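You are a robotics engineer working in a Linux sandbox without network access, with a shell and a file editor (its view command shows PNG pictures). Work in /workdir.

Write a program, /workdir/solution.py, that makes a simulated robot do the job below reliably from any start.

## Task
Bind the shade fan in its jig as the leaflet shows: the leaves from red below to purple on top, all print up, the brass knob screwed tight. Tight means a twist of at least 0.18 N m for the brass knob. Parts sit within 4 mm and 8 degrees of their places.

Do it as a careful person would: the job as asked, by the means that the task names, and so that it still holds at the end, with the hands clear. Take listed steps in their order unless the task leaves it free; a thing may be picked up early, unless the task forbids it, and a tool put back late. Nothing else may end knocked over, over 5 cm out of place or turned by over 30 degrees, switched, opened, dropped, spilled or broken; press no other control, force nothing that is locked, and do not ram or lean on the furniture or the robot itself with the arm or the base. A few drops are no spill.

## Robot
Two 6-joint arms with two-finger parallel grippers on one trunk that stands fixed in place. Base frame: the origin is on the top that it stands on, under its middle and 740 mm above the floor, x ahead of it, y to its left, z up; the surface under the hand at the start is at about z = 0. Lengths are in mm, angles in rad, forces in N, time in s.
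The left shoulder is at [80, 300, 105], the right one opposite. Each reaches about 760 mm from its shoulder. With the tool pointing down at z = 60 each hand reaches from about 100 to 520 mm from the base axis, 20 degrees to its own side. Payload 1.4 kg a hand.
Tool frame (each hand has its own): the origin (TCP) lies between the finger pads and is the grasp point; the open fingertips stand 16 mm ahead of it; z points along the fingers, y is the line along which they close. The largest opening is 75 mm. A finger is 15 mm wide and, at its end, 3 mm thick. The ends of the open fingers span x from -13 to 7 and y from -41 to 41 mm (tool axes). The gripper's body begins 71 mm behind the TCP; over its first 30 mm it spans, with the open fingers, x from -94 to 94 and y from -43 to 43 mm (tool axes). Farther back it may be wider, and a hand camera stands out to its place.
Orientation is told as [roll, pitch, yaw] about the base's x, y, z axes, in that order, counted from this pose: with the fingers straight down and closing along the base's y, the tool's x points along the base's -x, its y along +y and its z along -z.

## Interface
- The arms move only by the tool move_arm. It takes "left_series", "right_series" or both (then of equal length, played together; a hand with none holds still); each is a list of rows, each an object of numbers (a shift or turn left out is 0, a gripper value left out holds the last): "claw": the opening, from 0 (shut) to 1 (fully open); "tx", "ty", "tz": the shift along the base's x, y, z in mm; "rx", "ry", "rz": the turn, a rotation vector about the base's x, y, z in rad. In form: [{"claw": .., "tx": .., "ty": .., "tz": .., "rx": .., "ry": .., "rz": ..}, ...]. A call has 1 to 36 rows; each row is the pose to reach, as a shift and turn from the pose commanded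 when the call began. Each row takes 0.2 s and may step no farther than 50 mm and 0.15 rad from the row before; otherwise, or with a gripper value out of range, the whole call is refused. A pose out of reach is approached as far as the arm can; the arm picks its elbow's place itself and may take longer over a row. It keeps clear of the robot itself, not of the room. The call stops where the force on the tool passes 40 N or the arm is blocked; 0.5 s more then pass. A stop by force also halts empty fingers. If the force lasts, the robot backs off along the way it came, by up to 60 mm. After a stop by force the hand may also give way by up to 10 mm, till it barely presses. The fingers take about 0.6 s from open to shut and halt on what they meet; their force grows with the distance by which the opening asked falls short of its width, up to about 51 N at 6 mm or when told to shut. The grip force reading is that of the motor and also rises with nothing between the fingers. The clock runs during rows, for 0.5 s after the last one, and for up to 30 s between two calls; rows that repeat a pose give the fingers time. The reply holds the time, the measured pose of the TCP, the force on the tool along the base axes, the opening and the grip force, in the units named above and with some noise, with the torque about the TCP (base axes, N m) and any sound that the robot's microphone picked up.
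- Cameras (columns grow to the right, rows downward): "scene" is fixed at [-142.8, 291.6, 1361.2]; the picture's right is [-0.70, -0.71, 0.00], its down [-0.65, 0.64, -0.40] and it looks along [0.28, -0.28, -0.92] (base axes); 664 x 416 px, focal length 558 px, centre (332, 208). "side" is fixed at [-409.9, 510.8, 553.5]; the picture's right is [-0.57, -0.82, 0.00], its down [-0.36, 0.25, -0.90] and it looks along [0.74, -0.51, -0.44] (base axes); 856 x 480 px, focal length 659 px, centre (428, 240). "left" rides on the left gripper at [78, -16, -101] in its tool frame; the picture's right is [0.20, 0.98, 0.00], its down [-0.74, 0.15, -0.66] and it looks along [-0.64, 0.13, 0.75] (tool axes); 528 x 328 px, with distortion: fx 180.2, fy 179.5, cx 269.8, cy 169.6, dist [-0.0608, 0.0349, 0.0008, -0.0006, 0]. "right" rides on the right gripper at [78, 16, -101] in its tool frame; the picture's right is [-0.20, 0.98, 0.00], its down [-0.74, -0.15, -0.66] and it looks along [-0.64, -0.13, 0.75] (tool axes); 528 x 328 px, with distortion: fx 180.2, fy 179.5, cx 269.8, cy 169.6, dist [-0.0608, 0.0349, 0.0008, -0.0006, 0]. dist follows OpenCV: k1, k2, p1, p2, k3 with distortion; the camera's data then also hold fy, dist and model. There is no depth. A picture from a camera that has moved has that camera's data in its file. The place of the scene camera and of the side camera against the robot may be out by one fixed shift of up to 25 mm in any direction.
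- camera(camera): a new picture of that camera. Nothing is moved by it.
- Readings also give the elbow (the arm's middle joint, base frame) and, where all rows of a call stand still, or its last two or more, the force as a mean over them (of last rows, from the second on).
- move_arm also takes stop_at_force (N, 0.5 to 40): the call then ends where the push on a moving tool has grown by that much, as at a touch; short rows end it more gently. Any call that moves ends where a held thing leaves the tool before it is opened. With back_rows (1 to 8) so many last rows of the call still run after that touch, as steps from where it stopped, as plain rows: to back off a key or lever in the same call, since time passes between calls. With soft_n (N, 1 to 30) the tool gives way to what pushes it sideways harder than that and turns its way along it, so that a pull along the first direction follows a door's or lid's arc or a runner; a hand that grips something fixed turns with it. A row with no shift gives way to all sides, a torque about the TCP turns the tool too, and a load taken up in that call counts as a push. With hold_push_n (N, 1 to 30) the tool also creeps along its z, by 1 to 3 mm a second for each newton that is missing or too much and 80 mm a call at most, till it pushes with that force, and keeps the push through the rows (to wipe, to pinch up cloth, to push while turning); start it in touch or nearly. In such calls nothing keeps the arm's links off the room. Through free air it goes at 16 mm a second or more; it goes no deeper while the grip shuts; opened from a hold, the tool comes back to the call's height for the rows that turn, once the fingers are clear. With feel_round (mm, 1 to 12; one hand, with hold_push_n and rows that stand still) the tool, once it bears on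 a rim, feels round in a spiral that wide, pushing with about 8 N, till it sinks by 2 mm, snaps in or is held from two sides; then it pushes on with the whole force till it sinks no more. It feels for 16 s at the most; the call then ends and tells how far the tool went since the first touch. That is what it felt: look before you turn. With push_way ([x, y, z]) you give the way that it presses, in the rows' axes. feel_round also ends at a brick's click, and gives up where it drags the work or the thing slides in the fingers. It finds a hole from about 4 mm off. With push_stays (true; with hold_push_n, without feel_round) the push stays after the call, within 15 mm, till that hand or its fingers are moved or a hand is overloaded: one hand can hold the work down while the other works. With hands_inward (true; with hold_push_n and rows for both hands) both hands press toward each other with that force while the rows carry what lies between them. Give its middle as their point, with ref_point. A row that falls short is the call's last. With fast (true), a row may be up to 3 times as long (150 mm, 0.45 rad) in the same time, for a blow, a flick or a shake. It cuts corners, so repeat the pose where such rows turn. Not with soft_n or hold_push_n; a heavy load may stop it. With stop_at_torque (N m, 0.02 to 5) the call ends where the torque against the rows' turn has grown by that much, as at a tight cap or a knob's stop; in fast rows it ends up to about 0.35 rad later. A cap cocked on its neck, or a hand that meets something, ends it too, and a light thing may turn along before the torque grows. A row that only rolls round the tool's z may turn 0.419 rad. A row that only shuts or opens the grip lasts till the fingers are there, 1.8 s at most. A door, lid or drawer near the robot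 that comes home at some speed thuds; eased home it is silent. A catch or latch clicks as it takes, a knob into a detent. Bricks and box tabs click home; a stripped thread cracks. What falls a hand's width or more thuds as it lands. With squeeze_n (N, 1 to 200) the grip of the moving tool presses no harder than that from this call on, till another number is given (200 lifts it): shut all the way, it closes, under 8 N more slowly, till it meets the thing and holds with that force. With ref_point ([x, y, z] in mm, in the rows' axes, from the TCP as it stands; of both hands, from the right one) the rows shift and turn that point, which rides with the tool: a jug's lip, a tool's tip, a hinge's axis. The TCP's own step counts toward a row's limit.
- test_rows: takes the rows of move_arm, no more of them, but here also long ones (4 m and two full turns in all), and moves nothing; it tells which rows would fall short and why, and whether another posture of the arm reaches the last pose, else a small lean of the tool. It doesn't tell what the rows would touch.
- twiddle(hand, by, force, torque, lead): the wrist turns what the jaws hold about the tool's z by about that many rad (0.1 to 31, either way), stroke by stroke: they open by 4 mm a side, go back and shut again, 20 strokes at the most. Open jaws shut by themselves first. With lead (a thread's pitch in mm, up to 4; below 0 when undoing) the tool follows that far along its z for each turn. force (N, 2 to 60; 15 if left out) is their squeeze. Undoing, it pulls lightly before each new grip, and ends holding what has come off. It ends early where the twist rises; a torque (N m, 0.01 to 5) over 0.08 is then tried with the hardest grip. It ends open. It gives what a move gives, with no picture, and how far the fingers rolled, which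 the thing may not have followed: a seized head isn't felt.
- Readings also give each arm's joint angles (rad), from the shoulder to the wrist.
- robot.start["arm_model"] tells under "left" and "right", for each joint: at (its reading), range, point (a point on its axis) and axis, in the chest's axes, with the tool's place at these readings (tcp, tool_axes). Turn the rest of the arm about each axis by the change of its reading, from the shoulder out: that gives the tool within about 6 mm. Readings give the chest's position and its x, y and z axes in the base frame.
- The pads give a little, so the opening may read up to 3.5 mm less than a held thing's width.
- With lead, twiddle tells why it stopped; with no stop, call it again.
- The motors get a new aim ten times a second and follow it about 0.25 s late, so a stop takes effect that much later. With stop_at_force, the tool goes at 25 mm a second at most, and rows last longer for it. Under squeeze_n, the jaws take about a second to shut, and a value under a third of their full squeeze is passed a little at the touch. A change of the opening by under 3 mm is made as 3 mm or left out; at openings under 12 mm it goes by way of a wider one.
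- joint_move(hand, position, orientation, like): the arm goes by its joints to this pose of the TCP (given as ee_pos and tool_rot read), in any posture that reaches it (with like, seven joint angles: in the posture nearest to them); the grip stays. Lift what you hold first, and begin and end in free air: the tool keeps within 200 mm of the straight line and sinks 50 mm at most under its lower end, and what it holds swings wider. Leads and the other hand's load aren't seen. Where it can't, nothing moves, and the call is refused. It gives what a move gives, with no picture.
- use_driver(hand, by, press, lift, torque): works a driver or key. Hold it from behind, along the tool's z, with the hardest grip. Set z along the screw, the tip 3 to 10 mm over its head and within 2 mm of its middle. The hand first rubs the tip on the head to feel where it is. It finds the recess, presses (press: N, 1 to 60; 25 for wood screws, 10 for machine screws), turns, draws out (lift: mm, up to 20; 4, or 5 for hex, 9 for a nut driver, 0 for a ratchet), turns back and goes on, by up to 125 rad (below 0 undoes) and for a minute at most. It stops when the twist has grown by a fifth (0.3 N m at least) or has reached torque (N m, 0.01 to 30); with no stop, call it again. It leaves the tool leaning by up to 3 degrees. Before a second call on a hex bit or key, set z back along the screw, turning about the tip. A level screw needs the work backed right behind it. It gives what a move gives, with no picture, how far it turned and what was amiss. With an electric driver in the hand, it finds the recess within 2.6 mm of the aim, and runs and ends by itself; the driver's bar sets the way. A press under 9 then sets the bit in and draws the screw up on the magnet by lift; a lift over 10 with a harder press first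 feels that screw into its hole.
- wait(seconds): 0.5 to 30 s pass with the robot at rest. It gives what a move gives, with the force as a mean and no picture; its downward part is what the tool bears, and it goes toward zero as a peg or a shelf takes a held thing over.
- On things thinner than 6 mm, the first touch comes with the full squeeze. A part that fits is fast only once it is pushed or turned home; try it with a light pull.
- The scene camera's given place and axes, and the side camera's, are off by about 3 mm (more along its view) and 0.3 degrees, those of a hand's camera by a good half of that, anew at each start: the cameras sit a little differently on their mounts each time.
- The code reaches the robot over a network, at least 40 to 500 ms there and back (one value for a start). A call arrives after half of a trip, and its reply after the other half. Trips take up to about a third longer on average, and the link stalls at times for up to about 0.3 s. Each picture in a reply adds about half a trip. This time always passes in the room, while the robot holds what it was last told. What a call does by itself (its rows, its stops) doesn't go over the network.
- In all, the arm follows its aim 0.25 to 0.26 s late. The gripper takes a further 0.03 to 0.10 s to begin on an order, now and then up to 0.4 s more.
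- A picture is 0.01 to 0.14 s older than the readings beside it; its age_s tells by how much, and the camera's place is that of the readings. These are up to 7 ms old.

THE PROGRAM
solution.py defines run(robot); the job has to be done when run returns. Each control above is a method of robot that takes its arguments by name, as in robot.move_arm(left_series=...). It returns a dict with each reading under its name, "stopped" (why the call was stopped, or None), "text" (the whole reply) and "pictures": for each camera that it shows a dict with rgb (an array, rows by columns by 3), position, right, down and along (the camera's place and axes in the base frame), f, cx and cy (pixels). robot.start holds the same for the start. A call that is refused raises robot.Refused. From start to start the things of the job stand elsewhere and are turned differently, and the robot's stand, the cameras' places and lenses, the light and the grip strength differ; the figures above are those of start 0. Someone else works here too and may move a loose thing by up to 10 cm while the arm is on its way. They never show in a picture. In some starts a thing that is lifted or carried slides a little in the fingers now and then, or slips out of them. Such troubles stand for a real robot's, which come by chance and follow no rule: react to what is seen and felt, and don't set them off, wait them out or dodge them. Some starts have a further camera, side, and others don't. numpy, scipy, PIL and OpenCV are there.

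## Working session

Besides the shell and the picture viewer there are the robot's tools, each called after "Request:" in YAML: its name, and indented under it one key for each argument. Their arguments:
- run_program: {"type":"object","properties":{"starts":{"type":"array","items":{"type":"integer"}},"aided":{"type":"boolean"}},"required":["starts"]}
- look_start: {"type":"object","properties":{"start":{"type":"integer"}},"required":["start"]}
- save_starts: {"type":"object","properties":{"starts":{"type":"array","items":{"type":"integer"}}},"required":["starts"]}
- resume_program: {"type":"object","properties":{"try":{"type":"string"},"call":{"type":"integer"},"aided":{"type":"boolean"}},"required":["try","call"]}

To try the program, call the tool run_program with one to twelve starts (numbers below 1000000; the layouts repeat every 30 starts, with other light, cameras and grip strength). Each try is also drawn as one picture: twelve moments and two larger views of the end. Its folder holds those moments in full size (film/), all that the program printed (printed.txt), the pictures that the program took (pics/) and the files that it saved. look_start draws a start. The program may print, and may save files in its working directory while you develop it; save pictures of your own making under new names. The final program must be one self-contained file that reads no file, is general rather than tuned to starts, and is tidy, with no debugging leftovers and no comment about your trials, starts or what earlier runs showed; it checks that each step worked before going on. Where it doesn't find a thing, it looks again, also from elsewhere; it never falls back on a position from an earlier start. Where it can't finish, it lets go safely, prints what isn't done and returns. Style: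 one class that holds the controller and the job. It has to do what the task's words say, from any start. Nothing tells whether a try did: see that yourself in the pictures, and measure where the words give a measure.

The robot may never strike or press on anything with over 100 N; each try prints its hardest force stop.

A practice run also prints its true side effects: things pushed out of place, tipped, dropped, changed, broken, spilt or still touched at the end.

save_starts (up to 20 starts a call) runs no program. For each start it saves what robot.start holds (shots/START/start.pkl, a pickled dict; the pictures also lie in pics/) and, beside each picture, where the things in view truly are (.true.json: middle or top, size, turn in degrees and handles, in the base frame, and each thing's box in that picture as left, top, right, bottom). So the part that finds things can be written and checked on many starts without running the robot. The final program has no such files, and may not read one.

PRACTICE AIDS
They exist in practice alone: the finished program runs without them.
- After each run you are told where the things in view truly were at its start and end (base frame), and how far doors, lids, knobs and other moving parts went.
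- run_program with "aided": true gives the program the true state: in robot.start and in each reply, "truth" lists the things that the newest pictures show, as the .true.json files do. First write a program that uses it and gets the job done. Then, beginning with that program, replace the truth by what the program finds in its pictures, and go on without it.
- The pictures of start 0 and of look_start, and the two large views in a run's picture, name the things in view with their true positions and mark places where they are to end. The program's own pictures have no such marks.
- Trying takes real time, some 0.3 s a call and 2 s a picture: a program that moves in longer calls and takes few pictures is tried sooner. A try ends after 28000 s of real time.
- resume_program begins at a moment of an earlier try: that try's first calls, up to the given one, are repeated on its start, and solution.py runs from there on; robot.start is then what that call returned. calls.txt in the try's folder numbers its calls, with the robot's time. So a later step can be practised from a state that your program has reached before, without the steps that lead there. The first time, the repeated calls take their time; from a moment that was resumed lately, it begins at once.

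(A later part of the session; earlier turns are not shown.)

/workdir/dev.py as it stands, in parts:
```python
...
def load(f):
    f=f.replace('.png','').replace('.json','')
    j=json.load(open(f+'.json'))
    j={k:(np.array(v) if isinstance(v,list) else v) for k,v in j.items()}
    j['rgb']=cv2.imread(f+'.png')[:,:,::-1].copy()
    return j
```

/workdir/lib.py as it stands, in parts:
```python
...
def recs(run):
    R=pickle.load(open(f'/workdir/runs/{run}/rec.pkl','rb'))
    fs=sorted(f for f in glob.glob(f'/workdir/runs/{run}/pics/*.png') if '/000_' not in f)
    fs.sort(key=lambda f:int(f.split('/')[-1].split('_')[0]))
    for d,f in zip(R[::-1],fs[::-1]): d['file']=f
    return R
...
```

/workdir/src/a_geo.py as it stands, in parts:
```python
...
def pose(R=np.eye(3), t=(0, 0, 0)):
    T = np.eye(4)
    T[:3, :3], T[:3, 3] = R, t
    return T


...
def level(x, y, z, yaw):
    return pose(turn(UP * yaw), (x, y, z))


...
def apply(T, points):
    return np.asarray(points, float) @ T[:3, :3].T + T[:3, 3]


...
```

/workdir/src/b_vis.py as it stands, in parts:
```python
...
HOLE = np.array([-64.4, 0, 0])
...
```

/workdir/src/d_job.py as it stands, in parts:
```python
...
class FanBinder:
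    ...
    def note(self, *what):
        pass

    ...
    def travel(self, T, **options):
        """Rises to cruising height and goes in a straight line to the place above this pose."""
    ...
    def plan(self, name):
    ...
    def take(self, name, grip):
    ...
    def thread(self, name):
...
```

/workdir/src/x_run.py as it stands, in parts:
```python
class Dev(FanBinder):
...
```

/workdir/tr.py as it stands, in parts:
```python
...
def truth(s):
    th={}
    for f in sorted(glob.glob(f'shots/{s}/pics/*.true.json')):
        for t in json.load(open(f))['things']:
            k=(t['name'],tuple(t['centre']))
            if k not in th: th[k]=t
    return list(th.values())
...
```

```bash
cd /workdir && cat src/a_geo.py src/b_vis.py
```

```text
from types import SimpleNamespace

import cv2
import numpy as np
from numpy.linalg import inv, norm
from scipy.spatial.transform import Rotation

UP = np.array([0., 0., 1.])
DOWN = np.diag([-1., 1., -1.])


# ---------------------------------------------------------------- poses (4 x 4, mm)

def unit(v):
    return v / np.maximum(norm(v, axis=-1, keepdims=True), 1e-9)


def turn(vector):
    return Rotation.from_rotvec(vector).as_matrix()


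def rotation_vector(R):
    return Rotation.from_matrix(R[:3, :3]).as_rotvec()


def pose(R=np.eye(3), t=(0, 0, 0)):
    T = np.eye(4)
    T[:3, :3], T[:3, 3] = R, t
    return T


def shift(x=0, y=0, z=0):
    return pose(t=(x, y, z))


def level(x, y, z, yaw):
    return pose(turn(UP * yaw), (x, y, z))


def yaw_of(T):
    return np.arctan2(T[1, 0], T[0, 0])


def apply(T, points):
    return np.asarray(points, float) @ T[:3, :3].T + T[:3, 3]


def blend(A, B, part):
    R = turn(part * rotation_vector(B @ inv(A))) @ A[:3, :3]
    return pose(R, A[:3, 3] + part * (B[:3, 3] - A[:3, 3]))


# ---------------------------------------------------------------- arm kinematics

JOINTS = [0, 1, 3, 4, 5, 6]


def make_arm(model, chest):
    """The measures of one arm, worked out from the robot's own model of it."""
    arm = SimpleNamespace(
        at=np.array(model['at'])[JOINTS], range=np.array(model['range'])[JOINTS],
        points=np.array(model['point'])[JOINTS] + chest, axes=unit(np.array(model['axis'])[JOINTS]),
        tool=pose(turn(rotation_vector(np.array(model['tool_axes']).T)), np.array(model['tcp']) + chest))
    tool, points, axes = chain(arm, np.array([0, 0, 1, 1, 1, 0]) * np.pi / 2)
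    arm.sign = np.sign([axes[0, 2], axes[4, 0], axes[5, 2]])
    arm.base = points[0, :2]
    arm.shoulder = np.array([points[1, 0] - points[0, 0], points[1, 2]])
    arm.upper = points[2, 2] - points[1, 2]
    arm.fore = (points[3] - points[2])[[0, 2]]
    arm.drop = points[3, 2] - points[4, 2]
    arm.wrist = apply(inv(tool), [points[5, 0], points[5, 1], points[4, 2]])
    return arm


def chain(arm, q):
    """The tool's pose at these joint angles, and a point and the direction of each joint's axis."""
    T, points, axes = np.eye(4), [], []
    for point, axis, R in zip(arm.points, arm.axes, turn(arm.axes * (q - arm.at)[:, None])):
        points.append(apply(T, point))
        axes.append(T[:3, :3] @ axis)
        T = T @ pose(R, point - R @ point)
    return T @ arm.tool, np.array(points), np.array(axes)


def forward(arm, q):
    return chain(arm, q)[0]


def inverse(arm, T):
    """Joint angles for a pose of the tool, whatever their limits."""
    wrist = apply(T, arm.wrist)
    out = wrist[:2] - arm.base
    heading = np.arctan2(out[1], out[0])
    c, s = unit(out)
    M = np.array([[c, s, 0], [-s, c, 0], [0, 0, 1]]) @ T[:3, :3] @ DOWN
    pitch, side, roll = np.arctan2(M[0, 2], M[2, 2]), -np.arcsin(M[1, 2]), np.arctan2(M[1, 0], M[1, 1])
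    r = norm(out) + arm.drop * np.sin(pitch) - arm.shoulder[0]
    z = wrist[2] + arm.drop * np.cos(pitch) - arm.shoulder[1]
    fore = norm(arm.fore)
    cosine = np.clip((r * r + z * z - arm.upper ** 2 - fore ** 2) / (2 * arm.upper * fore), -1, 1)
    bend = np.arccos(cosine)
    lift = np.arctan2(r, z) - np.arctan2(fore * np.sin(bend), arm.upper + fore * cosine)
    elbow = bend + np.pi / 2 - np.arctan2(*arm.fore)
    return np.array([arm.sign[0] * heading, lift, elbow, pitch + np.pi - lift - elbow,
                     np.pi / 2 + arm.sign[1] * side, arm.sign[2] * roll])


def slack(arm, q):
    """How far the nearest joint is from an end of its range, or the elbow from being straight."""
    straight = np.pi / 2 - np.arctan2(*arm.fore)
    return min((q - arm.range[:, 0]).min(), (arm.range[:, 1] - q).min(), q[2] - straight - .3)


def lean_to_reach(arm, T):
    """Joint angles for this pose, with the fingers leaning outward as far as the wrist needs it."""
    out = unit(T[:2, 3] - arm.base)
    for lean in np.arange(0, .9, .03):
        q = inverse(arm, pose(turn(lean * np.array([out[1], -out[0], 0])) @ T[:3, :3], T[:3, 3]))
        if q[3] < arm.range[3, 1] - .05 and slack(arm, np.r_[q[:5], 0]) > .04:
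            break
    return np.clip(q, arm.range[:, 0] + .04, arm.range[:, 1] - .04)


# ---------------------------------------------------------------- pictures

def make_view(picture):
    """A picture with its camera; free marks the pixels that nothing known covers."""
    u, _, vt = np.linalg.svd(np.array([picture['right'], picture['down'], picture['along']], float))
    image = np.asarray(picture['rgb'], np.float32)
    free = np.zeros(image.shape[:2], np.uint8)
    free[3:-3, 3:-3] = 1
    pixels = image[:2 * len(image) // 3:4, ::4].reshape(-1, 3)
    top = pixels.max(1)
    grey = pixels[(np.ptp(pixels, axis=1) < .25 * top) & (top > 90) & (top < 250)]
    return SimpleNamespace(
        image=image, free=free, pose=pose((u @ vt).T, picture['position']),
        focal=np.array([picture['f'], picture.get('fy', picture['f'])]),
        centre=np.array([picture['cx'], picture['cy']]) - .5, lens=np.array(picture.get('dist', [0] * 5), float),
        grey=np.median(grey, 0) if len(grey) > 50 else np.full(3, 170, np.float32))


def project(view, points):
    Q = (points - view.pose[:3, 3]) @ view.pose[:3, :3]
    z = np.maximum(Q[..., 2], 1e-3)
    x, y = Q[..., 0] / z, Q[..., 1] / z
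    r = x * x + y * y
    k1, k2, p1, p2 = view.lens[:4]
    g = 1 + r * (k1 + r * k2)
    uv = np.stack([x * g + 2 * p1 * x * y + p2 * (r + 2 * x * x), y * g + p1 * (r + 2 * y * y) + 2 * p2 * x * y], -1)
    return np.clip(uv * view.focal + view.centre, -2e4, 2e4)


def sample(view, uv):
    uv = uv.astype(np.float32)
    found = cv2.remap(view.image, uv[..., 0], uv[..., 1], cv2.INTER_CUBIC, borderMode=cv2.BORDER_REPLICATE)
    return np.clip(found, 1, 255)


def sees(view, uv):
    rows, columns = view.free.shape
    return view.free[np.clip(uv[..., 1] + .5, 0, rows - 1).astype(int),
                     np.clip(uv[..., 0] + .5, 0, columns - 1).astype(int)] > 0


def cover(view, corners, margin=2):
    """Marks as covered what lies behind the convex body with these corners."""
    corners = np.asarray(corners, float)
    parts = np.linspace(0, .5, 5)[:, None, None, None]
    uv = project(view, (corners[:, None] * parts + corners * (1 - parts)).reshape(-1, 3))
    hull = cv2.convexHull(np.round(uv).astype(np.int32))
    cv2.fillConvexPoly(view.free, hull, 0)
    cv2.polylines(view.free, [hull], True, 0, 2 * margin)


def corners_of(low, high):
    return np.array([(x, y, z) for x in (low[0], high[0]) for y in (low[1], high[1]) for z in (low[2], high[2])], float)


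FINGER = np.array([(7, 0, 16), (-5, 0, 16), (7, 3, 16), (-5, 3, 16), (7, 0, -62), (5, 25, -60), (-45, 0, -27),
                   (-90, 0, -52)], float)
PALM = corners_of((-90, -75, -75), (2, 75, -58))


def cover_gripper(view, tool, opening):
    for side in (1, -1):
        cover(view, apply(tool, (FINGER + (0, opening / 2, 0)) * (1, side, 1)))
    cover(view, apply(tool, PALM))


# ---------------------------------------------------------------- shapes of the things
# A shape is an array of edge points: place (3), direction (3) and kind. An outline has the thing on its left.

STEP, OUTLINE, PRINTED = range(3)
LENGTH, WIDTH, THICK = 160, 42, 4
HOLE = np.array([-64.4, 0, 0])
POST = 45
SEAT = 22
PINS = [(60, 25.8, 64.5), (60, -25.8, 64.5), (-49.8, 25.8, 34), (-49.8, -25.8, 34), (84.8, 0, 34), (-84.8, 0, 34)]
KNOB_RADIUS, KNOB_HEIGHT = 14, 13


def line(a, b, step=3, kind=STEP, margin=1.5):
    a, b = np.array(a, float), np.array(b, float)
    length = norm(b - a)
    parts = np.linspace(margin, length - margin, max(2, int(length / step)))[:, None] / length
    return np.c_[a + (b - a) * parts, np.tile(np.r_[unit(b - a), kind], (len(parts), 1))]


def ring(centre, radius, count, kind=STEP):
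    a = np.arange(count) * 2 * np.pi / count
    return np.c_[centre + radius * np.c_[np.cos(a), np.sin(a), 0 * a], -np.sin(a), np.cos(a), 0 * a, kind + 0 * a]


def rectangle(x0, x1, y, heights, step=3, kind=STEP):
    """Edges of a rectangle, each at its own height; None leaves one out."""
    c = [(x1, -y), (x1, y), (x0, y), (x0, -y)]
    return [line(c[i] + (z,), c[(i + 1) % 4] + (z,), step, kind) for i, z in enumerate(heights) if z is not None]


def facing(x, y, eye):
    """How far the eye stands out beyond each side of a block, as a slope."""
    return np.array([eye[0] - x, eye[1] - y, -eye[0] - x, -eye[1] - y]) / max(eye[2], 1)


def rod(x, y, radius, z0, z1, eye, step=2.5):
    way = eye[:2] - (x, y)
    if norm(way) < 3 * radius:
        return []
    angles = np.arctan2(way[1], way[0]) + np.array([1, -1]) * np.arccos(radius / norm(way))
    sides = [(x + radius * np.cos(a), y + radius * np.sin(a)) for a in angles]
    return [line(s + (z0,), s + (z1,), step, margin=.5) for s in sides]


def unhidden(edges, low, high, eye):
    """The edge points whose line to the eye passes clear of a block."""
    edges = np.concatenate(edges)
    way = eye - edges[:, :3] + 1e-6
    a, b = (np.array(low) - edges[:, :3]) / way, (np.array(high) - edges[:, :3]) / way
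    return edges[np.maximum(np.minimum(a, b).max(1), 0) >= np.maximum(a, b).min(1)]


def plate_shape(name, eye):
    heights = np.where(facing(LENGTH / 2, WIDTH / 2, eye) > 0, 0, THICK)
    edges = rectangle(-LENGTH / 2, LENGTH / 2, WIDTH / 2, heights, kind=OUTLINE)
    edges += edges[::2]
    if name == 'back cover':
        edges += rod(HOLE[0], 0, 2.8, THICK + 1, POST - 2, eye, 2) + [ring(HOLE + UP * POST, 1.9, 10)]
    else:
        edges += [ring(HOLE + UP * THICK, 3.6, 20)]
    if 'cover' not in name:
        edges += rectangle(-48.8, -26.2, 18.3, [THICK] * 4)
        edges += rectangle(-22, 77, 16.3, [None, THICK, None, THICK], 4, PRINTED)
    return np.concatenate(edges)


def jig_shape(layers, eye):
    slopes = facing(107.6, 42.5, eye)
    edges = rectangle(-107.6, 107.6, 42.5, [11.8 if s < .05 or s > .2 else None for s in slopes], kind=OUTLINE)
    edges += rectangle(-107.6, 107.6, 42.5, [.5 if s > .05 else None for s in slopes])
    for x, y, top in PINS:
        edges += [ring((x, y, top), 2, 10)] + rod(x, y, 3.9, 14, top - 4, eye)
    if not layers:
        return np.concatenate(edges + rectangle(-77.4, 77.4, 12.5, [SEAT] * 4))
    return unhidden(edges, (-82, -23, SEAT), (82, 23, SEAT + THICK * layers + 1), eye)


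def post_shape(layers, eye):
    return np.concatenate([ring((0, 0, 0), 2, 14)] + rod(0, 0, 2.8, THICK * layers + 1 - POST, -2, eye, 1.5))


def knob_shape(eye):
    foot = ring((0, 0, 0), KNOB_RADIUS, 32)
    foot = foot[foot[:, :2] @ eye[:2] > KNOB_RADIUS * (KNOB_RADIUS + .25 * eye[2])]
    return np.concatenate([ring((0, 0, KNOB_HEIGHT), KNOB_RADIUS, 40), foot]
                          + rod(0, 0, KNOB_RADIUS, 1, KNOB_HEIGHT - 1, eye, 2))


def shape_of(name):
    return knob_shape if name == 'knob' else lambda eye: plate_shape(name, eye)


# ---------------------------------------------------------------- fitting a shape to a picture

HUES = dict(red=-1, orange=28, yellow=50, green=140, teal=180, blue=223, purple=271, jig=33, knob=43)


def tint(view, colours, name):
    """How much of a thing's own colour these colours have, in light or shade."""
    r, g, b = np.moveaxis((colours + 12) / view.grey, -1, 0)
    light = (r + g + b) / 3
    chroma = (r - (g + b) / 2 + .866j * (g - b)) / (1.5 * light)
    if name not in HUES:
        return np.log(light) * (.6 if name == 'back cover' else -.4) - 1.5 * abs(chroma)
    chroma = chroma * np.exp(-1j * np.radians(HUES[name]))
    return chroma.real - 1.5 * abs(chroma.imag)


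def edge_offers(view, name, edges, T, reach):
    """For each edge point: its pixel, its normal, and the offsets and weights of what may be its edge along that."""
    points = apply(T, edges[:, :3])
    uv = project(view, points)
    along = unit(project(view, points + .1 * edges[:, 3:6] @ T[:3, :3].T) - uv)
    normal = np.c_[-along[:, 1], along[:, 0]]
    offsets = np.arange(-reach - 2.5, reach + 2.51, .5)
    grid = uv[:, None] + normal[:, None] * offsets[:, None]
    profile = sum(sample(view, grid + along[:, None] * k) for k in (-1, 0, 1)) / 3

    def at(values, pixels):
        return values[:, 4 + int(2 * pixels):len(offsets) - 4 + int(2 * pixels)]

    light, own = profile.mean(2), tint(view, profile, name)
    step = norm(at(profile, .5) - at(profile, -.5), axis=2)
    strength = np.minimum(step, .6 * norm(at(profile, 2) - at(profile, -2), axis=2))
    printed = edges[:, 6] == PRINTED
    step[printed] = (at(light, 1.5) + at(light, -1.5) - 2 * at(light, 0))[printed]
    strength[printed] = 2.5 * np.maximum(np.minimum(at(light, 1.5), at(light, -1.5)) - at(light, 0), 0)[printed]
    weight = strength ** 2 / (strength ** 2 + (5 + .04 * at(light, 0)) ** 2)
    outline = edges[:, 6] == OUTLINE
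    weight[outline] *= np.clip(.3 + 10 * (at(own, -1.5) - at(own, 1.5)), .1, 1)[outline]
    before, here, after = step[:, :-2], step[:, 1:-1], step[:, 2:]
    weight = weight[:, 1:-1] * ((here > before) & (here >= after) & sees(view, grid[:, 5:-5]))
    exact = offsets[5:-5] + .25 * (before - after) / np.minimum(before - 2 * here + after, -1e-6)
    best = np.argsort(-weight, axis=1)[:, :2 + reach // 2]
    return uv, normal, np.take_along_axis(exact, best, 1).clip(-99, 99), np.take_along_axis(weight, best, 1)


def likeliest(J, offsets, weights, sure, back, reach):
    """Searches all small changes of pose for the one that brings most edge points onto an edge."""
    chance = np.random.default_rng(0)
    places = np.arange(-reach - 1, reach + 1.01, .5)
    changes = chance.normal(size=(1500, 6)) / np.sqrt(np.diag(sure)) - back
    changes[:300] = .3 * chance.normal(size=(300, 6)) / np.sqrt(np.diag(sure))
    for blur in np.geomspace(max(1, reach / 5), .7, 6):
        worth = (weights[..., None] * np.exp(-.5 * ((places - offsets[..., None]) / blur) ** 2)).max(1)
        cells = np.clip(2 * (changes @ J.T - places[0]) + .5, 0, len(places) - 1).astype(int)
        value = worth[np.arange(len(J)), cells].sum(1) - ((changes + back) ** 2 @ np.diag(sure))
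        best = changes[np.argsort(-value)[:40]]
        steps = np.linalg.cholesky(inv(3 * J.T @ J / len(J) / blur ** 2 + 4 * sure))
        changes = np.r_[best, np.repeat(best, 12, 0) + chance.normal(size=(480, 6)) @ steps.T]
    return best[0]


def fit(view, name, shape, guess, spread, reaches=(12, 5, 2, 2)):
    """The pose at which a shape's edges lie on the picture's. spread: how far off the guess may be, in its axes."""
    T, axes, sure = guess, guess[:3, :3], np.diag(1 / np.array(spread, float) ** 2)
    for reach in reaches:
        edges = shape(apply(inv(T), view.pose[:3, 3]))
        edges = edges[sees(view, project(view, apply(T, edges[:, :3])))]
        if len(edges) < 12:
            return SimpleNamespace(pose=guess, score=0, share=0)
        uv, normal, offsets, weights = edge_offers(view, name, edges, T, reach)
        points, rows = apply(T, edges[:, :3]), np.arange(len(edges))
        slope = np.stack([((project(view, points + .1 * e) - uv) * normal).sum(1) * 10 for e in np.eye(3)], 1)
        J = np.c_[np.cross(points - T[:3, 3], slope) @ axes, slope @ axes]
        back = np.r_[rotation_vector(inv(guess) @ T), apply(inv(guess), T[:3, 3])]
        change = likeliest(J, offsets, weights, sure, back, reach) if reach > 2 else np.zeros(6)
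        for scale in (1.2, .9, .7, .7):
            misses = offsets - (J @ change)[:, None]
            trusts = weights / (1 + (misses / scale) ** 2) ** 2
            best = trusts.argmax(1)
            trust = 1.5 * trusts[rows, best]
            H = J.T @ (J * trust[:, None]) + sure
            change = np.linalg.solve(H, J.T @ (trust * offsets[rows, best]) - sure @ back)
        T = pose(turn(axes @ change[:3]) @ T[:3, :3], T[:3, 3] + axes @ change[3:])
    hits = weights[rows, best] * np.exp(-.5 * (misses[rows, best] / .7) ** 2)
    return SimpleNamespace(pose=T, score=hits.sum(), share=hits.mean(), cov=inv(H), uv=uv, hits=hits,
                           edges=edges, miss=misses[rows, best], J=J)
```

```bash
cd /workdir && cat src/d_job.py src/x_dev.py src/x_run.py lib.py tr.py dev.py
```

```text
# ---------------------------------------------------------------- the job

PLATES = ['back cover', 'red', 'orange', 'yellow', 'green', 'teal', 'blue', 'purple', 'front cover']
HANDS = ('left', 'right')
STICTION = np.array([6, 11, -10, 7, 7, 8]) * 1e-3
CRUISE = 135
ROUGH = (.05, .05, .08, 10, 10, 7)
NEAR = (.025, .025, .03, 5, 5, 3)
STEADY = (.004, .004, .008, 1.5, 1.5, .7)


class FanBinder:
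    def __init__(self, robot):
        self.robot, self.now = robot, robot.start
        chest = np.array(robot.start['chest position'])
        self.arms = {hand: make_arm(robot.start['arm_model'][hand], chest) for hand in HANDS}
        self.aims = {hand: self.joints(hand) for hand in HANDS}
        self.mounts = {hand: inv(self.tool(hand)) @ make_view(robot.start['pictures'][hand]).pose for hand in HANDS}
        self.hand = None
        self.places = {}
        self.layers = 0
        self.post = HOLE + UP * (SEAT + POST)
        self.held = None

    def note(self, *what):
        pass

    # ------------------------------------------------------------ moving

    def joints(self, hand):
        return np.array(self.now[hand + '_joint angles'])[JOINTS]

    def tool(self, hand):
        R = Rotation.from_euler('xyz', self.now[hand + '_tool_rot']).as_matrix()
        return pose(R @ DOWN, self.now[hand + '_ee_pos'])

    def opening(self):
        return self.now[self.hand + '_grip_width']

    def play(self, route, opening=None, **options):
        """Takes the working hand through these joint angles, one row for each."""
        hand, arm = self.hand, self.arms[self.hand]
        for first in range(0, len(route), 36):
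            start, rows = forward(arm, self.aims[hand]), []
            for q in route[first:first + 36]:
                T = forward(arm, q)
                values = np.r_[T[:3, 3] - start[:3, 3], rotation_vector(T @ inv(start))]
                rows.append(dict(zip(('tx', 'ty', 'tz', 'rx', 'ry', 'rz'), values.tolist())))
                if opening is not None:
                    rows[-1]['claw'] = opening / 75
            self.now = self.robot.move_arm(**{hand + '_series': rows}, **options)
            self.aims[hand] = q.copy()
            if self.now['stopped'] or 'out of reach' in self.now['text']:
                self.aims[hand] = self.joints(hand)
                raise RuntimeError('the arm stopped: %s' % (self.now['stopped'] or 'out of reach'))

    def steps(self, marks, pace):
        """Fills in between joint angles so that no row is longer than the pace."""
        arm, route, before = self.arms[self.hand], [], self.aims[self.hand]
        for q in marks:
            count = 1
            while True:
                part = [before + (q - before) * i / count for i in range(count + 1)]
                poses = [forward(arm, p) for p in part]
                if all(norm(A[:3, 3] - B[:3, 3]) < pace and norm(rotation_vector(A @ inv(B))) < .14
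                       for A, B in zip(poses, poses[1:])):
                    break
                count += 1
            route, before = route + part[1:], q
        return route

    def go(self, *poses, pace=25, settle=False, **options):
        """Moves through these poses; to settle, it ends with a dying shake that frees the sticking joints."""
        marks = [lean_to_reach(self.arms[self.hand], T) for T in poses]
        shake = [marks[-1] + STICTION * size for size in (2.6, -2.4, 2.1, -1.9, 1.7, -1.4, 1.2, -1, 0)]
        self.play(self.steps(marks, pace) + (shake if settle else []), **options)
        if settle:
            off = self.joints(self.hand) - self.aims[self.hand]
            self.aims[self.hand] += off - .6 * np.clip(off, -.006, .006)

    def grip(self, opening, **options):
        self.play([self.aims[self.hand]] * 2, opening, **options)

    def raised(self, T):
        return shift(z=max(0, CRUISE - T[2, 3])) @ T

    def travel(self, T, **options):
        """Rises to cruising height and goes in a straight line to the place above this pose."""
        arm = self.arms[self.hand]
        ends = [lean_to_reach(arm, self.raised(end)) for end in (forward(arm, self.aims[self.hand]), T)]
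        a, b = (forward(arm, q)[:3, 3] for q in ends)
        count = int(max(norm(b - a) / 42, abs(ends[1] - ends[0]).sum() / .2)) + 1
        marks = []
        for part in np.arange(1, count) / count:
            q = ends[0] + part * (ends[1] - ends[0])
            marks.append(lean_to_reach(arm, pose(forward(arm, q)[:3, :3], a + part * (b - a))))
        self.play(self.steps([ends[0]] + marks + [ends[1]], 46), **options)

    def park(self):
        """Swings the working hand out to its own side, clear of the work and of the scene camera's view."""
        arm, side = self.arms[self.hand], 1 if self.hand == 'left' else -1
        self.travel(level(*(arm.base + (110, side * 280)), CRUISE, side * 1.2) @ pose(DOWN))

    def use(self, hand):
        if self.hand not in (None, hand):
            self.park()
        self.hand = hand

    # ------------------------------------------------------------ looking

    def look(self):
        view = make_view(self.robot.camera(camera=self.hand)['pictures'][self.hand])
        view.tool = view.pose @ inv(self.mounts[self.hand])
        cover_gripper(view, view.tool, self.opening())
        return view

    def fit(self, view, name, shape, guess, spread, reaches=(12, 5, 2, 2)):
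        return fit(view, name, shape, guess, spread, reaches)

    def fit_jig(self, view, spread):
        found = self.fit(view, 'jig', lambda eye: jig_shape(self.layers, eye), self.places['jig'], spread,
                         {ROUGH: (18, 6, 2, 2), NEAR: (10, 4, 2, 2), STEADY: (5, 2, 2)}[spread])
        self.places['jig'] = found.pose
        return found

    def fit_held(self, view, name, spread=NEAR):
        """Finds how the hand holds the thing, and marks what the thing hides."""
        found = self.fit(view, name, shape_of(name), view.tool @ inv(self.held), spread)
        self.held = inv(found.pose) @ view.tool
        low, high = ((-14, -14, 0), (14, 14, 13)) if name == 'knob' else ((-80, -21, 0), (80, 21, THICK))
        cover(view, apply(found.pose, corners_of(low, high)))
        return found

    def survey(self, grip):
        """With the empty hand: finds the post in the jig, and the jig as it shows from where the next part goes on."""
        seat = shift(z=SEAT + POST + 6) @ grip
        self.travel(self.places['jig'] @ seat, opening=75)
        self.fit_jig(self.look(), ROUGH)
        if self.layers:
            self.go(self.places['jig'] @ shift(HOLE[0] - apply(seat, (40, 0, 10))[0], 0, 8) @ seat)
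            view = self.look()
            jig = self.fit_jig(view, NEAR).pose
            name = PLATES[self.layers - 1]
            top = self.fit(view, name, shape_of(name), jig @ shift(z=SEAT + THICK * (self.layers - 1)),
                           (.02, .01, .02, 2, 1.5, 1))
            tip = self.fit(view, 'post', lambda eye: post_shape(self.layers, eye),
                           top.pose @ pose(t=HOLE + UP * (POST - THICK * (self.layers - 1))),
                           (.01, .01, .001, 1, 1, .2), (3, 2, 2))
            self.post = apply(inv(jig), tip.pose[:3, 3])
            self.note('top', inv(jig) @ top.pose, 'post', self.post)
        self.go(self.places['jig'] @ shift(z=4) @ seat)
        self.fit_jig(self.look(), NEAR)

    # ------------------------------------------------------------ taking and placing

    def grips(self, name):
        """The ways to hold a thing, each with its cost: poses of the tool in the thing's frame."""
        def tool_at(point, yaw, tilt, depth):
            R = turn(UP * np.radians(yaw)) @ turn([0, -np.radians(tilt), 0]) @ DOWN
            return pose(R, np.array(point) - depth * R[:, 2])
        if name == 'knob':
            return [(0, tool_at((0, 0, 2), yaw, 0, 16)) for yaw in range(0, 360, 15)]
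        if name == 'back cover':
            return [(abs(tilt) + .3 * abs(yaw - 180), tool_at(HOLE + UP * 29, yaw, tilt, 8))
                    for yaw in range(0, 360, 15) for tilt in range(-10, 41, 10)]
        return [(abs(tilt) + extra, tool_at((x, 0, 2), yaw, tilt, 9))
                for x, yaw, extra in ((-20, 0, 0), (2, 180, 12)) for tilt in range(-10, 31, 5)]

    def plan(self, name):
        jig, options = self.places['jig'], []
        low = jig @ (shift(-64, 0, SEAT + THICK * self.layers) if name == 'knob' else shift(z=SEAT + THICK * self.layers))
        high = shift(z=72 - SEAT - THICK * self.layers) @ low
        for hand, arm in self.arms.items():
            for cost, grip in self.grips(name):
                room = min(slack(arm, inverse(arm, T @ grip)) for T in (self.places[name], low, high))
                if room > .07:
                    options.append((cost + 3 / room + (0 if hand == self.hand else 5), hand, grip))
        return min(options, key=lambda option: option[0])[1:]

    def take(self, name, grip):
        width = {'knob': 28, 'back cover': 6}.get(name, WIDTH)
        self.travel(self.places[name] @ grip, opening=width + (18 if width > 6 else 28))
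        T = self.fit(self.look(), name, shape_of(name), self.places[name], ROUGH, (18, 6, 2, 2)).pose
        self.go(shift(z=35) @ T @ grip)
        T = self.fit(self.look(), name, shape_of(name), T, NEAR).pose
        self.go(T @ grip, pace=12, settle=True)
        self.held = inv(T) @ self.tool(self.hand)
        self.note('off', inv(grip) @ self.held)
        self.held[:3, 3] -= self.held[:3, 1] * (self.held[:3, 1] @ (self.held[:3, 3] - grip[:3, 3]))
        self.grip(0, squeeze_n=35)
        self.note('width', self.opening())
        self.go(shift(z=20) @ T @ grip, self.raised(T @ grip))
        self.fit_held(self.look(), name)
        self.note('held', inv(grip) @ self.held)

    def watch(self, name, spread):
        """The held thing's pose in the jig's frame."""
        view = self.look()
        thing = self.fit_held(view, name, (.01, .01, .01, 1, 1, 1)).pose
        return inv(self.fit_jig(view, spread).pose) @ thing

    def seat_cover(self):
        self.travel(self.places['jig'] @ self.held)
        for height in (80, 72, 42):
            for attempt in range(4):
                self.go(self.places['jig'] @ shift(z=height) @ self.held, pace=12, settle=True)
                seen = self.watch('back cover', STEADY)
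                self.note('cover', seen)
                if abs(apply(seen, [(-64, 0, 0), (60, 0, 0)])[:, :2] - [(-64, 0), (60, 0)]).max() < 1.3:
                    break
        self.go(self.places['jig'] @ shift(z=SEAT - 2) @ self.held, pace=6)
        self.note('down', self.watch('back cover', STEADY))
        self.let_go(30)

    def dip(self, q, point, depth):
        """The joint angles at which a point that rides with the tool has sunk this far by the shoulder alone."""
        T, points, axes = chain(self.arms[self.hand], q)
        return q + np.eye(6)[1] * depth / -np.cross(axes[1], apply(T, point) - points[1])[2]

    def thread(self, name):
        arm, hole = self.arms[self.hand], (0, 0, 0) if name == 'knob' else HOLE
        self.travel(self.places['jig'] @ self.held)
        yaw = np.arctan2(-self.post[1], 60 - self.post[0])
        goal = level(*self.post, yaw) @ pose(t=-np.array(hole))
        self.go(self.places['jig'] @ shift(z=14) @ goal @ self.held)
        self.note('over', self.watch(name, STEADY))
        for attempt in range(10):
            jig, point = self.places['jig'], apply(inv(self.held), hole)
            q = inverse(arm, jig @ shift(z=5) @ goal @ self.held)
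            drift = apply(inv(jig) @ forward(arm, self.dip(q, point, 6)), point) - self.post
            self.go(jig @ shift(-drift[0], -drift[1], 5) @ goal @ self.held, pace=12, settle=True)
            seen = self.watch(name, STEADY)
            off = apply(seen, hole) - self.post
            miss = off[:2] + drift[:2] * (off[2] + 1) / 6
            self.note('on', miss, off[2], apply(seen, (60, 0, 0))[1:], seen)
            if norm(miss) < .6 + .05 * attempt and abs(apply(seen, (60, 0, 0))[1]) < 1.8 and 1.5 < off[2] < 9:
                break
        overhang = max(0, -apply(self.held, [(7, 0, 16), (-5, 0, 16)])[:, 2].min())
        rest = SEAT + THICK * self.layers + overhang + 1
        depth = off[2] + min(9, self.post[2] - rest)
        lead = self.joints(self.hand)[1] - self.aims[self.hand][1] + STICTION[1]
        self.play(self.steps([self.dip(self.aims[self.hand], point, depth) + np.eye(6)[1] * lead], 3))
        seen = self.watch(name, STEADY)
        self.note('plunged', apply(seen, hole) - self.post, seen, self.now[self.hand + '_ft_force'])
        if apply(seen, hole)[2] > rest + 4:
            q0 = self.joints(self.hand)
            q = inverse(arm, self.places['jig'] @ shift(z=rest - self.post[2]) @ goal @ self.held)
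            self.play(self.steps([q + np.clip(3 * (q - q0), -abs(STICTION), abs(STICTION))], 5))
            seen = self.watch(name, STEADY)
            self.note('down', rest, apply(seen, hole) - self.post, seen, self.now[self.hand + '_ft_force'])
        self.let_go(60)

    def let_go(self, opening):
        self.grip(opening)
        self.held = None
        self.go(shift(z=20) @ self.tool(self.hand), self.raised(self.tool(self.hand)))

    def run(self):
        for self.hand in HANDS:
            self.park()
        for name in PLATES:
            hand, grip = self.plan(name)
            self.note('PLAN', name, hand, grip)
            self.use(hand)
            self.survey(grip)
            self.take(name, grip)
            self.seat_cover() if name == 'back cover' else self.thread(name)
            self.layers += 1
        hand, grip = self.plan('knob')
        self.use(hand)
        self.survey(grip)


import pickle,time
np.set_printoptions(suppress=True,linewidth=220,precision=1)
def six(T): return np.r_[T[:3,3],np.degrees(Rotation.from_matrix(T[:3,:3]).as_euler('xyz'))]
def overlay(view,fits,name=None,scale=2):
    im=view.image[:,:,::-1].astype(np.uint8)
    im=cv2.resize(im,None,fx=scale,fy=scale,interpolation=cv2.INTER_CUBIC)
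    for f in fits:
        for p,h in zip(getattr(f,'uv',[]),getattr(f,'hits',[])):
            cv2.circle(im,tuple(np.round(((p+.5)*scale-.5)*8).astype(int)),8,(0,255,0) if h>.3 else (255,0,255),-1,cv2.LINE_AA,3)
    if name: cv2.imwrite(name,im)
    return im

class Dev(FanBinder):
    def __init__(s,robot):
        s.f=open('log.txt','w');s.rec=[];s.n=0
        outer=s
        class R:
            start=robot.start;Refused=robot.Refused
            def __getattr__(_,k):
                def f(**a):
                    r=getattr(robot,k)(**a);outer.n+=1
                    if r.get('stopped'): outer.note('STOPPED',k,r['stopped'])
                    if k=='camera': outer.pic=r['pictures'][a['camera']]
                    return r
                return f
        super().__init__(R())
    def note(s,*w):
        print(s.n,'%.0f'%s.now['clock'],*[six(x) if getattr(x,'shape',0)==(4,4) else '%.2f'%x if isinstance(x,float) else x for x in w],file=s.f,flush=True)
    def look(s):
        v=super().look();v.d=dict(n=s.n,hand=s.hand,tool=v.tool,opening=s.opening(),q=s.joints(s.hand),aim=s.aims[s.hand].copy(),layers=s.layers,fits=[],
            pic={k:x for k,x in s.pic.items() if k!='rgb'})
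        s.rec.append(v.d);return v
    def fit(s,view,name,shape,guess,spread,reaches=(12,5,2,2)):
        f=super().fit(view,name,shape,guess,spread,reaches)
        if hasattr(view,'d'): view.d['fits'].append(dict(name=name,guess=guess,spread=spread,reaches=reaches,pose=f.pose,score=f.score,share=f.share,uv=getattr(f,'uv',[]),hits=getattr(f,'hits',[]),held=s.held is not None))
        s.note('   fit',name,f.pose,'d',inv(guess)@f.pose,'%.0f %.2f'%(f.score,f.share));return f
def run(robot):
    s=Dev(robot)
    for t in robot.start.get('truth',[]):
        n={'binding jig':'jig','brass knob':'knob'}.get(t['name'],t['name'].replace(' shade leaf',''))
        if n in PLATES+['jig','knob']: s.places[n]=level(*t['centre'][:2],t['foot_top_z'][0],np.radians(t['yaw']))
    try: s.run()
    finally: pickle.dump(s.rec,open('rec.pkl','wb'))
import pickle,glob,os
for _f in('a_geo','b_vis','x_dev'): exec(open(f'/workdir/src/{_f}.py').read())
from mont import mont
def rec(run): return {v.n:v for v in pickle.load(open(glob.glob(f'/workdir/runs/{run}/rec.pkl')[0],'rb'))}
def rect(v,T,x0,x1,y0,y1,z,k=6,gamma=1):
    X,Y=np.meshgrid(np.arange(x0,x1,1/k),np.arange(y1,y0,-1/k))
    im=sample(v,project(v,apply(T,np.stack([X,Y,0*X+z],-1))))
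    im=(255*(im/255)**gamma).astype(np.uint8)[:,:,::-1].copy()
    for x in range(int(x0)//10*10+10,int(x1),10):
        cv2.line(im,(int((x-x0)*k),0),(int((x-x0)*k),6 if x else 14),(255,0,0))
    for y in range(int(y0)//10*10+10,int(y1),10):
        cv2.line(im,(0,int((y1-y)*k)),(6 if y else 14,int((y1-y)*k)),(255,0,0))
    return im
if os.path.exists('/workdir/v/a.png'): os.remove('/workdir/v/a.png')
from dev import load
def recs(run):
    R=pickle.load(open(f'/workdir/runs/{run}/rec.pkl','rb'))
    fs=sorted(f for f in glob.glob(f'/workdir/runs/{run}/pics/*.png') if '/000_' not in f)
    fs.sort(key=lambda f:int(f.split('/')[-1].split('_')[0]))
    for d,f in zip(R[::-1],fs[::-1]): d['file']=f
    return R
def view_of(run,d,mask=True):
    p=load(d['file']);v=make_view(p);v.tool=d.get('tool');v.d=d
    if mask and d.get('hand') in('left','right'): cover_gripper(v,v.tool,d['opening'])
    return v
def show(run,ns,box=(150,0,400,230),cols=4,scale=1.6,dots=True,gamma=.8):
    D={d['n']:d for d in recs(run)};ims=[]
    for n in ns:
        v=view_of(run,D[n]);v.image=255*(v.image/255)**gamma
        im=overlay(v,[SimpleNamespace(**f) for f in D[n]['fits']] if dots else [],scale=scale)
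        ims.append(im[int(box[1]*scale):int(box[3]*scale),int(box[0]*scale):int(box[2]*scale)])
    mont(ims,cols,'/workdir/v/a.png',labels=ns)
import json,glob,pickle
def truth(s):
    th={}
    for f in sorted(glob.glob(f'shots/{s}/pics/*.true.json')):
        for t in json.load(open(f))['things']:
            k=(t['name'],tuple(t['centre']))
            if k not in th: th[k]=t
    return list(th.values())
def start(s): return pickle.load(open(f'shots/{s}/start.pkl','rb'))
import json,cv2,numpy as np,glob,pickle
def load(f):
    f=f.replace('.png','').replace('.json','')
    j=json.load(open(f+'.json'))
    j={k:(np.array(v) if isinstance(v,list) else v) for k,v in j.items()}
    j['rgb']=cv2.imread(f+'.png')[:,:,::-1].copy()
    return j
```

View /workdir/start0/pics/000_scene.png

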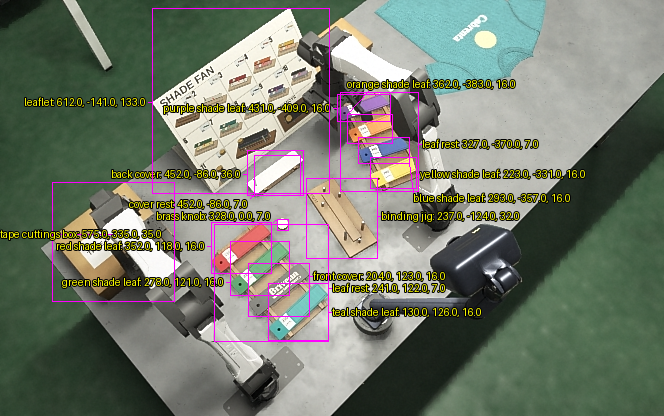

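```bash
cd /workdir && ls runs runs/009_start0 && tail -5 runs/009_start0/calls.txt && tail -30 runs/009_start0/log.txt | cut -c1-200 && python3 -c "
from tr import *
for t in truth(0): print({k:v for k,v in t.items() if k not in ('box',)})
" | cut -c1-260
```

```text
runs:
003_start1
004_start0
005_start0
006_start1
006_start14
006_start20
007_start1
007_start17
008_start0
008_start17
009_start0
009_start29
009_start5

runs/009_start0:
calls.txt
film
film.png
log.txt
pics
printed.txt
rec.pkl
solution.py
245 339.2 s camera
246 340.9 s move_arm
247 341.0 s camera
248 342.5 s move_arm
249 342.6 s camera
220 304    fit post [ 298.2 -132.9   68.5   -1.3   -1.4  165.6] d [-0.8 -0.2  0.  -0.1  0.  -0. ] 20 0.78
220 304 top [ 1.1 -0.1 48.1  0.3  0.2 -0.6] post [-63.6   0.2  65.3]
222 305    fit jig [ 233.9 -117.4    4.    -1.2   -0.9  166.6] d [ 0.7  2.2 -1.   0.4  0.7  0.4] 151 0.71
224 310    fit front cover [195.8 123.9  17.3  -1.6  -1.1 -95.2] d [-0.4 -8.2  3.3 -1.6 -1.1 -1.2] 108 0.83
226 312    fit front cover [196.7 121.7  17.2  -2.3  -0.3 -95.4] d [ 2.2  1.1 -0.1 -0.7  0.9 -0.2] 118 0.79
227 315 off [ 2.1 -0.7  1.6  0.1  0.3  0. ]
228 317 width 41.20
230 318    fit front cover [196.6 123.3 115.4  -1.2   5.6 -95. ] d [ 2.1 -3.2 -1.8 -0.  -0.2  0.4] 82 0.76
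230 318 held [-0.1 -3.2  0.   0.2  0.2  0.4]
233 324    fit front cover [ 233.5 -114.4   84.7   -1.2   -0.7  166.7] d [ 0.4  0.2 -0.2 -0.   0.3  0.2] 83 0.77
233 324    fit jig [ 235.  -118.6    4.    -1.2   -1.   166.4] d [-1.3  0.9  0.1  0.  -0.1 -0.2] 58 0.78
233 324 over [ 3.8 -5.3 80.5 -0.1  0.3  0.3]
235 327    fit front cover [ 237.3 -117.9   75.4   -1.1   -0.8  166.6] d [-0.4 -0.   0.   0.  -0.2 -0. ] 79 0.73
235 327    fit jig [ 234.4 -118.1    4.1   -1.1   -0.9  166.4] d [ 0.7 -0.3  0.1  0.1  0.  -0. ] 66 0.78
235 327 on [-1.5 -1.6] 6.13 [-2.  71.2] [-1.6 -2.2 71.3  0.   0.1  0.2]
237 330    fit front cover [ 234.4 -118.2   75.1   -1.    -0.8  166.1] d [-0.  -0.1 -0.1 -0.   0.1 -0.1] 79 0.73
237 330    fit jig [ 234.5 -118.2    4.2   -1.1   -1.   166.3] d [-0.1  0.1  0.1  0.  -0.1 -0. ] 73 0.77
237 330 on [ 1.4 -0.4] 5.76 [-1.5 70.6] [ 1.3 -1.3 70.8  0.   0.2 -0.2]
239 333    fit front cover [ 235.4 -119.1   75.1   -1.2   -0.7  166.1] d [-0.   0.  -0.1  0.   0.1 -0. ] 80 0.74
239 333    fit jig [ 234.2 -118.1    4.1   -1.    -1.   166.3] d [ 0.3 -0.  -0.2  0.   0.  -0. ] 69 0.78
239 333 on [-0.1  0.4] 6.07 [-0.8 70.7] [-0.2 -0.6 71.  -0.2  0.3 -0.2]
241 334    fit front cover [ 232.7 -119.8   64.8    1.5   -2.8  165.9] d [ 0.8 -0.3  0.8  0.1 -0.3 -0.1] 78 0.72
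241 334    fit jig [ 234.1 -118.3    4.    -0.9   -1.   166.3] d [ 0.1  0.1 -0.1  0.1  0.   0. ] 68 0.73
241 334 plunged [ 1.6  1.2 -6.5] [ 1.9  0.8 60.8  2.4 -1.8 -0.4] [-0.1, -0.9, 0.0]
245 339    fit jig [ 237.1 -117.2    0.2   -1.3   -0.7  166.2] d [-2.8 -1.7 -3.8 -0.3  0.2 -0.1] 159 0.82
247 341    fit jig [ 239.5 -115.7   -0.6   -1.3   -0.2  166.2] d [-2.  -2.  -0.7 -0.1  0.5 -0. ] 82 0.77
247 341    fit front cover [ 239.4 -117.    53.6    0.5   -0.1  166.2] d [0.  0.  2.2 1.8 0.1 0.1] 83 0.71
247 341    fit post [ 302.  -134.    66.5    0.5   -0.1  166.2] d [-0.8  1.7  0.   0.   0.   0. ] 19 0.85
247 341 top [ 0.   0.  54.2  1.8  0.1  0.1] post [-64.7   1.2  67.4]
249 342    fit jig [ 237.1 -117.4    0.8   -1.1   -0.8  166.5] d [ 1.9  2.2  1.4  0.2 -0.6  0.4] 148 0.81
{'name': 'binding jig', 'centre': [237.0, -124.0, 32.0], 'size': [215.0, 85.0, 64.0], 'yaw': 168.0, 'tilt': 0, 'foot_top_z': [0.0, 64.0]}
{'name': 'back cover', 'centre': [452.0, -86.0, 36.0], 'size': [160.0, 42.0, 45.0], 'yaw': -94.0, 'tilt': 0, 'foot_top_z': [14.0, 59.0]}
{'name': 'red shade leaf', 'centre': [352.0, 118.0, 16.0], 'size': [160.0, 42.0, 4.0], 'yaw': -93.0, 'tilt': 0, 'foot_top_z': [14.0, 18.0]}
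{'name': 'orange shade leaf', 'centre': [362.0, -383.0, 16.0], 'size': [160.0, 42.0, 4.0], 'yaw': -110.0, 'tilt': 0, 'foot_top_z': [14.0, 18.0]}
{'name': 'yellow shade leaf', 'centre': [223.0, -331.0, 16.0], 'size': [160.0, 42.0, 4.0], 'yaw': -109.0, 'tilt': 0, 'foot_top_z': [14.0, 18.0]}
{'name': 'green shade leaf', 'centre': [278.0, 121.0, 16.0], 'size': [160.0, 42.0, 4.0], 'yaw': -91.0, 'tilt': 0, 'foot_top_z': [14.0, 18.0]}
{'name': 'teal shade leaf', 'centre': [130.0, 126.0, 16.0], 'size': [160.0, 42.0, 4.0], 'yaw': -90.0, 'tilt': 0, 'foot_top_z': [14.0, 18.0]}
{'name': 'blue shade leaf', 'centre': [293.0, -357.0, 16.0], 'size': [160.0, 42.0, 4.0], 'yaw': -114.0, 'tilt': 0, 'foot_top_z': [14.0, 18.0]}
{'name': 'purple shade leaf', 'centre': [431.0, -409.0, 16.0], 'size': [160.0, 42.0, 4.0], 'yaw': -112.0, 'tilt': 0, 'foot_top_z': [14.0, 18.0]}
{'name': 'front cover', 'centre': [204.0, 123.0, 16.0], 'size': [160.0, 42.0, 4.0], 'yaw': -94.0, 'tilt': 0, 'foot_top_z': [14.0, 18.0]}
{'name': 'brass knob', 'centre': [328.0, 0.0, 7.0], 'size': [28.0, 28.0, 13.0], 'yaw': -60.0, 'tilt': 0, 'foot_top_z': [0.0, 13.0]}
{'name': 'leaf rest', 'centre': [327.0, -370.0, 7.0], 'size': [130.0, 290.0, 14.0], 'yaw': -111.0, 'tilt': 0, 'foot_top_z': [0.0, 14.0]}
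{'name': 'tape cuttings box', 'centre': [575.0, 335.0, 35.0], 'size': [220.0, 200.0, 70.0], 'yaw': -90.0, 'tilt': 0, 'foot_top_z': [0.0, 70.0]}
{'name': 'cover rest', 'centre': [452.0, -86.0, 7.0], 'size': [130.0, 50.0, 14.0], 'yaw': -94.0, 'tilt': 0, 'foot_top_z': [0.0, 14.0]}
{'name': 'leaf rest', 'centre': [241.0, 122.0, 7.0], 'size': [130.0, 290.0, 14.0], 'yaw': -92.0, 'tilt': 0, 'foot_top_z': [0.0, 14.0]}
{'name': 'leaflet', 'centre': [612.0, -141.0, 133.0], 'size': [420.0, 193.0, 265.0], 'yaw': -91.0, 'tilt': 0, 'foot_top_z': [0.0, 265.0]}
```

```bash
cd /workdir && grep PLAN runs/009_start0/log.txt | cut -c1-120; ls runs/009_start0/pics | tail -3; python3 -c "
from lib import *
R=recs('009_start0');d=R[-1];print(d['n'],d['hand'],d['aim'],d['q']); R2=[d for d in R if d['hand']!=R[-1]['hand']];print(R2[-1]['n'])
"; cat mont.py zoom.py
```

```text
2 5 PLAN back cover right [-61.3  -0.   36.5 180.   20.   -0. ]
29 50 PLAN red right [  5.1  -0.   10.5 180.   20.   -0. ]
54 85 PLAN orange right [  2.   0.  11. 180.   0.  -0.]
79 119 PLAN yellow right [  2.   0.  11. 180.   0.  -0.]
104 152 PLAN green right [  3.6  -0.   10.9 180.   10.   -0. ]
133 191 PLAN teal right [  2.   0.  11. 180.   0.  -0.]
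166 235 PLAN blue right [  2.   0.  11. 180.   0.  -0.]
193 268 PLAN purple right [  2.   0.  11. 180.   0.  -0.]
216 300 PLAN front cover right [  2.8  -0.   11.  180.    5.   -0. ]
283_right.png
285_right.json
285_right.png
249 right [ 0.6 -0.1  2.   1.2  1.6  1.6] [ 0.6 -0.1  2.   1.2  1.6  1.6]
import cv2,numpy as np,sys
def mont(files,cols,out,scale=1,labels=None):
    ims=[cv2.imread(f) if isinstance(f,str) else f for f in files]
    ims=[cv2.resize(i,None,fx=scale,fy=scale,interpolation=cv2.INTER_CUBIC if scale>1 else cv2.INTER_AREA) if scale!=1 else i.copy() for i in ims]
    h=max(i.shape[0] for i in ims);w=max(i.shape[1] for i in ims)
    rows=(len(ims)+cols-1)//cols
    M=np.zeros((rows*h,cols*w,3),np.uint8)
    for k,i in enumerate(ims):
        if labels: cv2.putText(i,str(labels[k]),(4,18),cv2.FONT_HERSHEY_SIMPLEX,0.6,(0,255,255),2)
        M[k//cols*h:k//cols*h+i.shape[0],k%cols*w:k%cols*w+i.shape[1]]=i
    cv2.imwrite(out,M)
import cv2,numpy as np
def zoom(f,x0,y0,x1,y1,sc,grid=10):
    im=cv2.imread(f) if isinstance(f,str) else f
    c=cv2.resize(im[y0:y1,x0:x1],None,fx=sc,fy=sc,interpolation=cv2.INTER_CUBIC)
    if grid:
        for x in range((x0//grid+1)*grid,x1,grid):
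            u=int((x-x0+.5)*sc);cv2.line(c,(u,0),(u,6),(255,0,0),1)
            if x%(2*grid)==0: cv2.putText(c,str(x),(u-12,18),0,0.4,(255,0,0),1)
        for y in range((y0//grid+1)*grid,y1,grid):
            u=int((y-y0+.5)*sc);cv2.line(c,(0,u),(6,u),(255,0,0),1)
            if y%(2*grid)==0: cv2.putText(c,str(y),(8,u+4),0,0.4,(255,0,0),1)
    return cTraceback (most recent call last):
  File "<string>", line 3, in <module>
    R=recs('009_start0');d=R[-1];print(d['n'],d['hand'],d['aim'],d['q']); R2=[d for d in R if d['hand']!=R[-1]['hand']];print(R2[-1]['n'])
                                                                                                                              ~~^^^^
IndexError: list index out of range
```

```bash
cd /workdir && cat > src/x_knob.py <<'EOF'

def run(robot):
    st=pickle.load(open('/workdir/shots/0/start.pkl','rb'))
    class F: pass
    real=robot.start
    print(sorted(real.keys()))
    class W:
        start=st;Refused=robot.Refused
        def __getattr__(_,k): return getattr(robot,k)
    s=Dev(W());s.now=real;s.hand='right';s.layers=9
    d=pickle.load(open('/workdir/runs/009_start0/rec.pkl','rb'))[-1]
    s.aims['right']=d['aim'];s.places['jig']=d['fits'][-1]['pose'];s.post=np.array([-64.4,.8,67])
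    s.places['knob']=level(328,0,0,0)
    try:
        hand,grip=s.plan('knob');s.note('PLAN',hand,grip)
        s.take('knob',grip)
        s.thread('knob')
    finally: pickle.dump(s.rec,open('rec.pkl','wb'))
EOF
python3 - <<'EOF'
s=open('/workdir/src/d_job.py').read()
s=s.replace("""        overhang = max(0""","""        if name == 'knob':
            return
        overhang = max(0""")
s=s.replace("""        goal = level(*self.post, yaw) @""","""        if name == 'knob':
            yaw = self.knob_yaw
        goal = level(*self.post, yaw) @""")
s=s.replace("if norm(miss) < .6 + .05 * attempt and abs(apply(seen, (60, 0, 0))[1]) < 1.8 and","if norm(miss) < .6 + .05 * attempt and (name == 'knob' or abs(apply(seen, (60, 0, 0))[1]) < 1.8) and")
s=s.replace("""        arm, hole = self.arms[self.hand], (0, 0, 0) if name == 'knob' else HOLE
        self.travel(self.places['jig'] @ self.held)
""","""        arm, hole = self.arms[self.hand], (0, 0, 0) if name == 'knob' else HOLE
        self.knob_yaw = 0
        self.travel(self.places['jig'] @ pose(t=HOLE - hole) @ self.held)
""")
open('/workdir/src/d_job.py','w').write(s)
EOF
cat src/a_geo.py src/b_vis.py src/d_job.py src/x_dev.py src/x_run.py src/x_knob.py > solution.py; python3 -c "import solution"
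```

```text
(no output)
```

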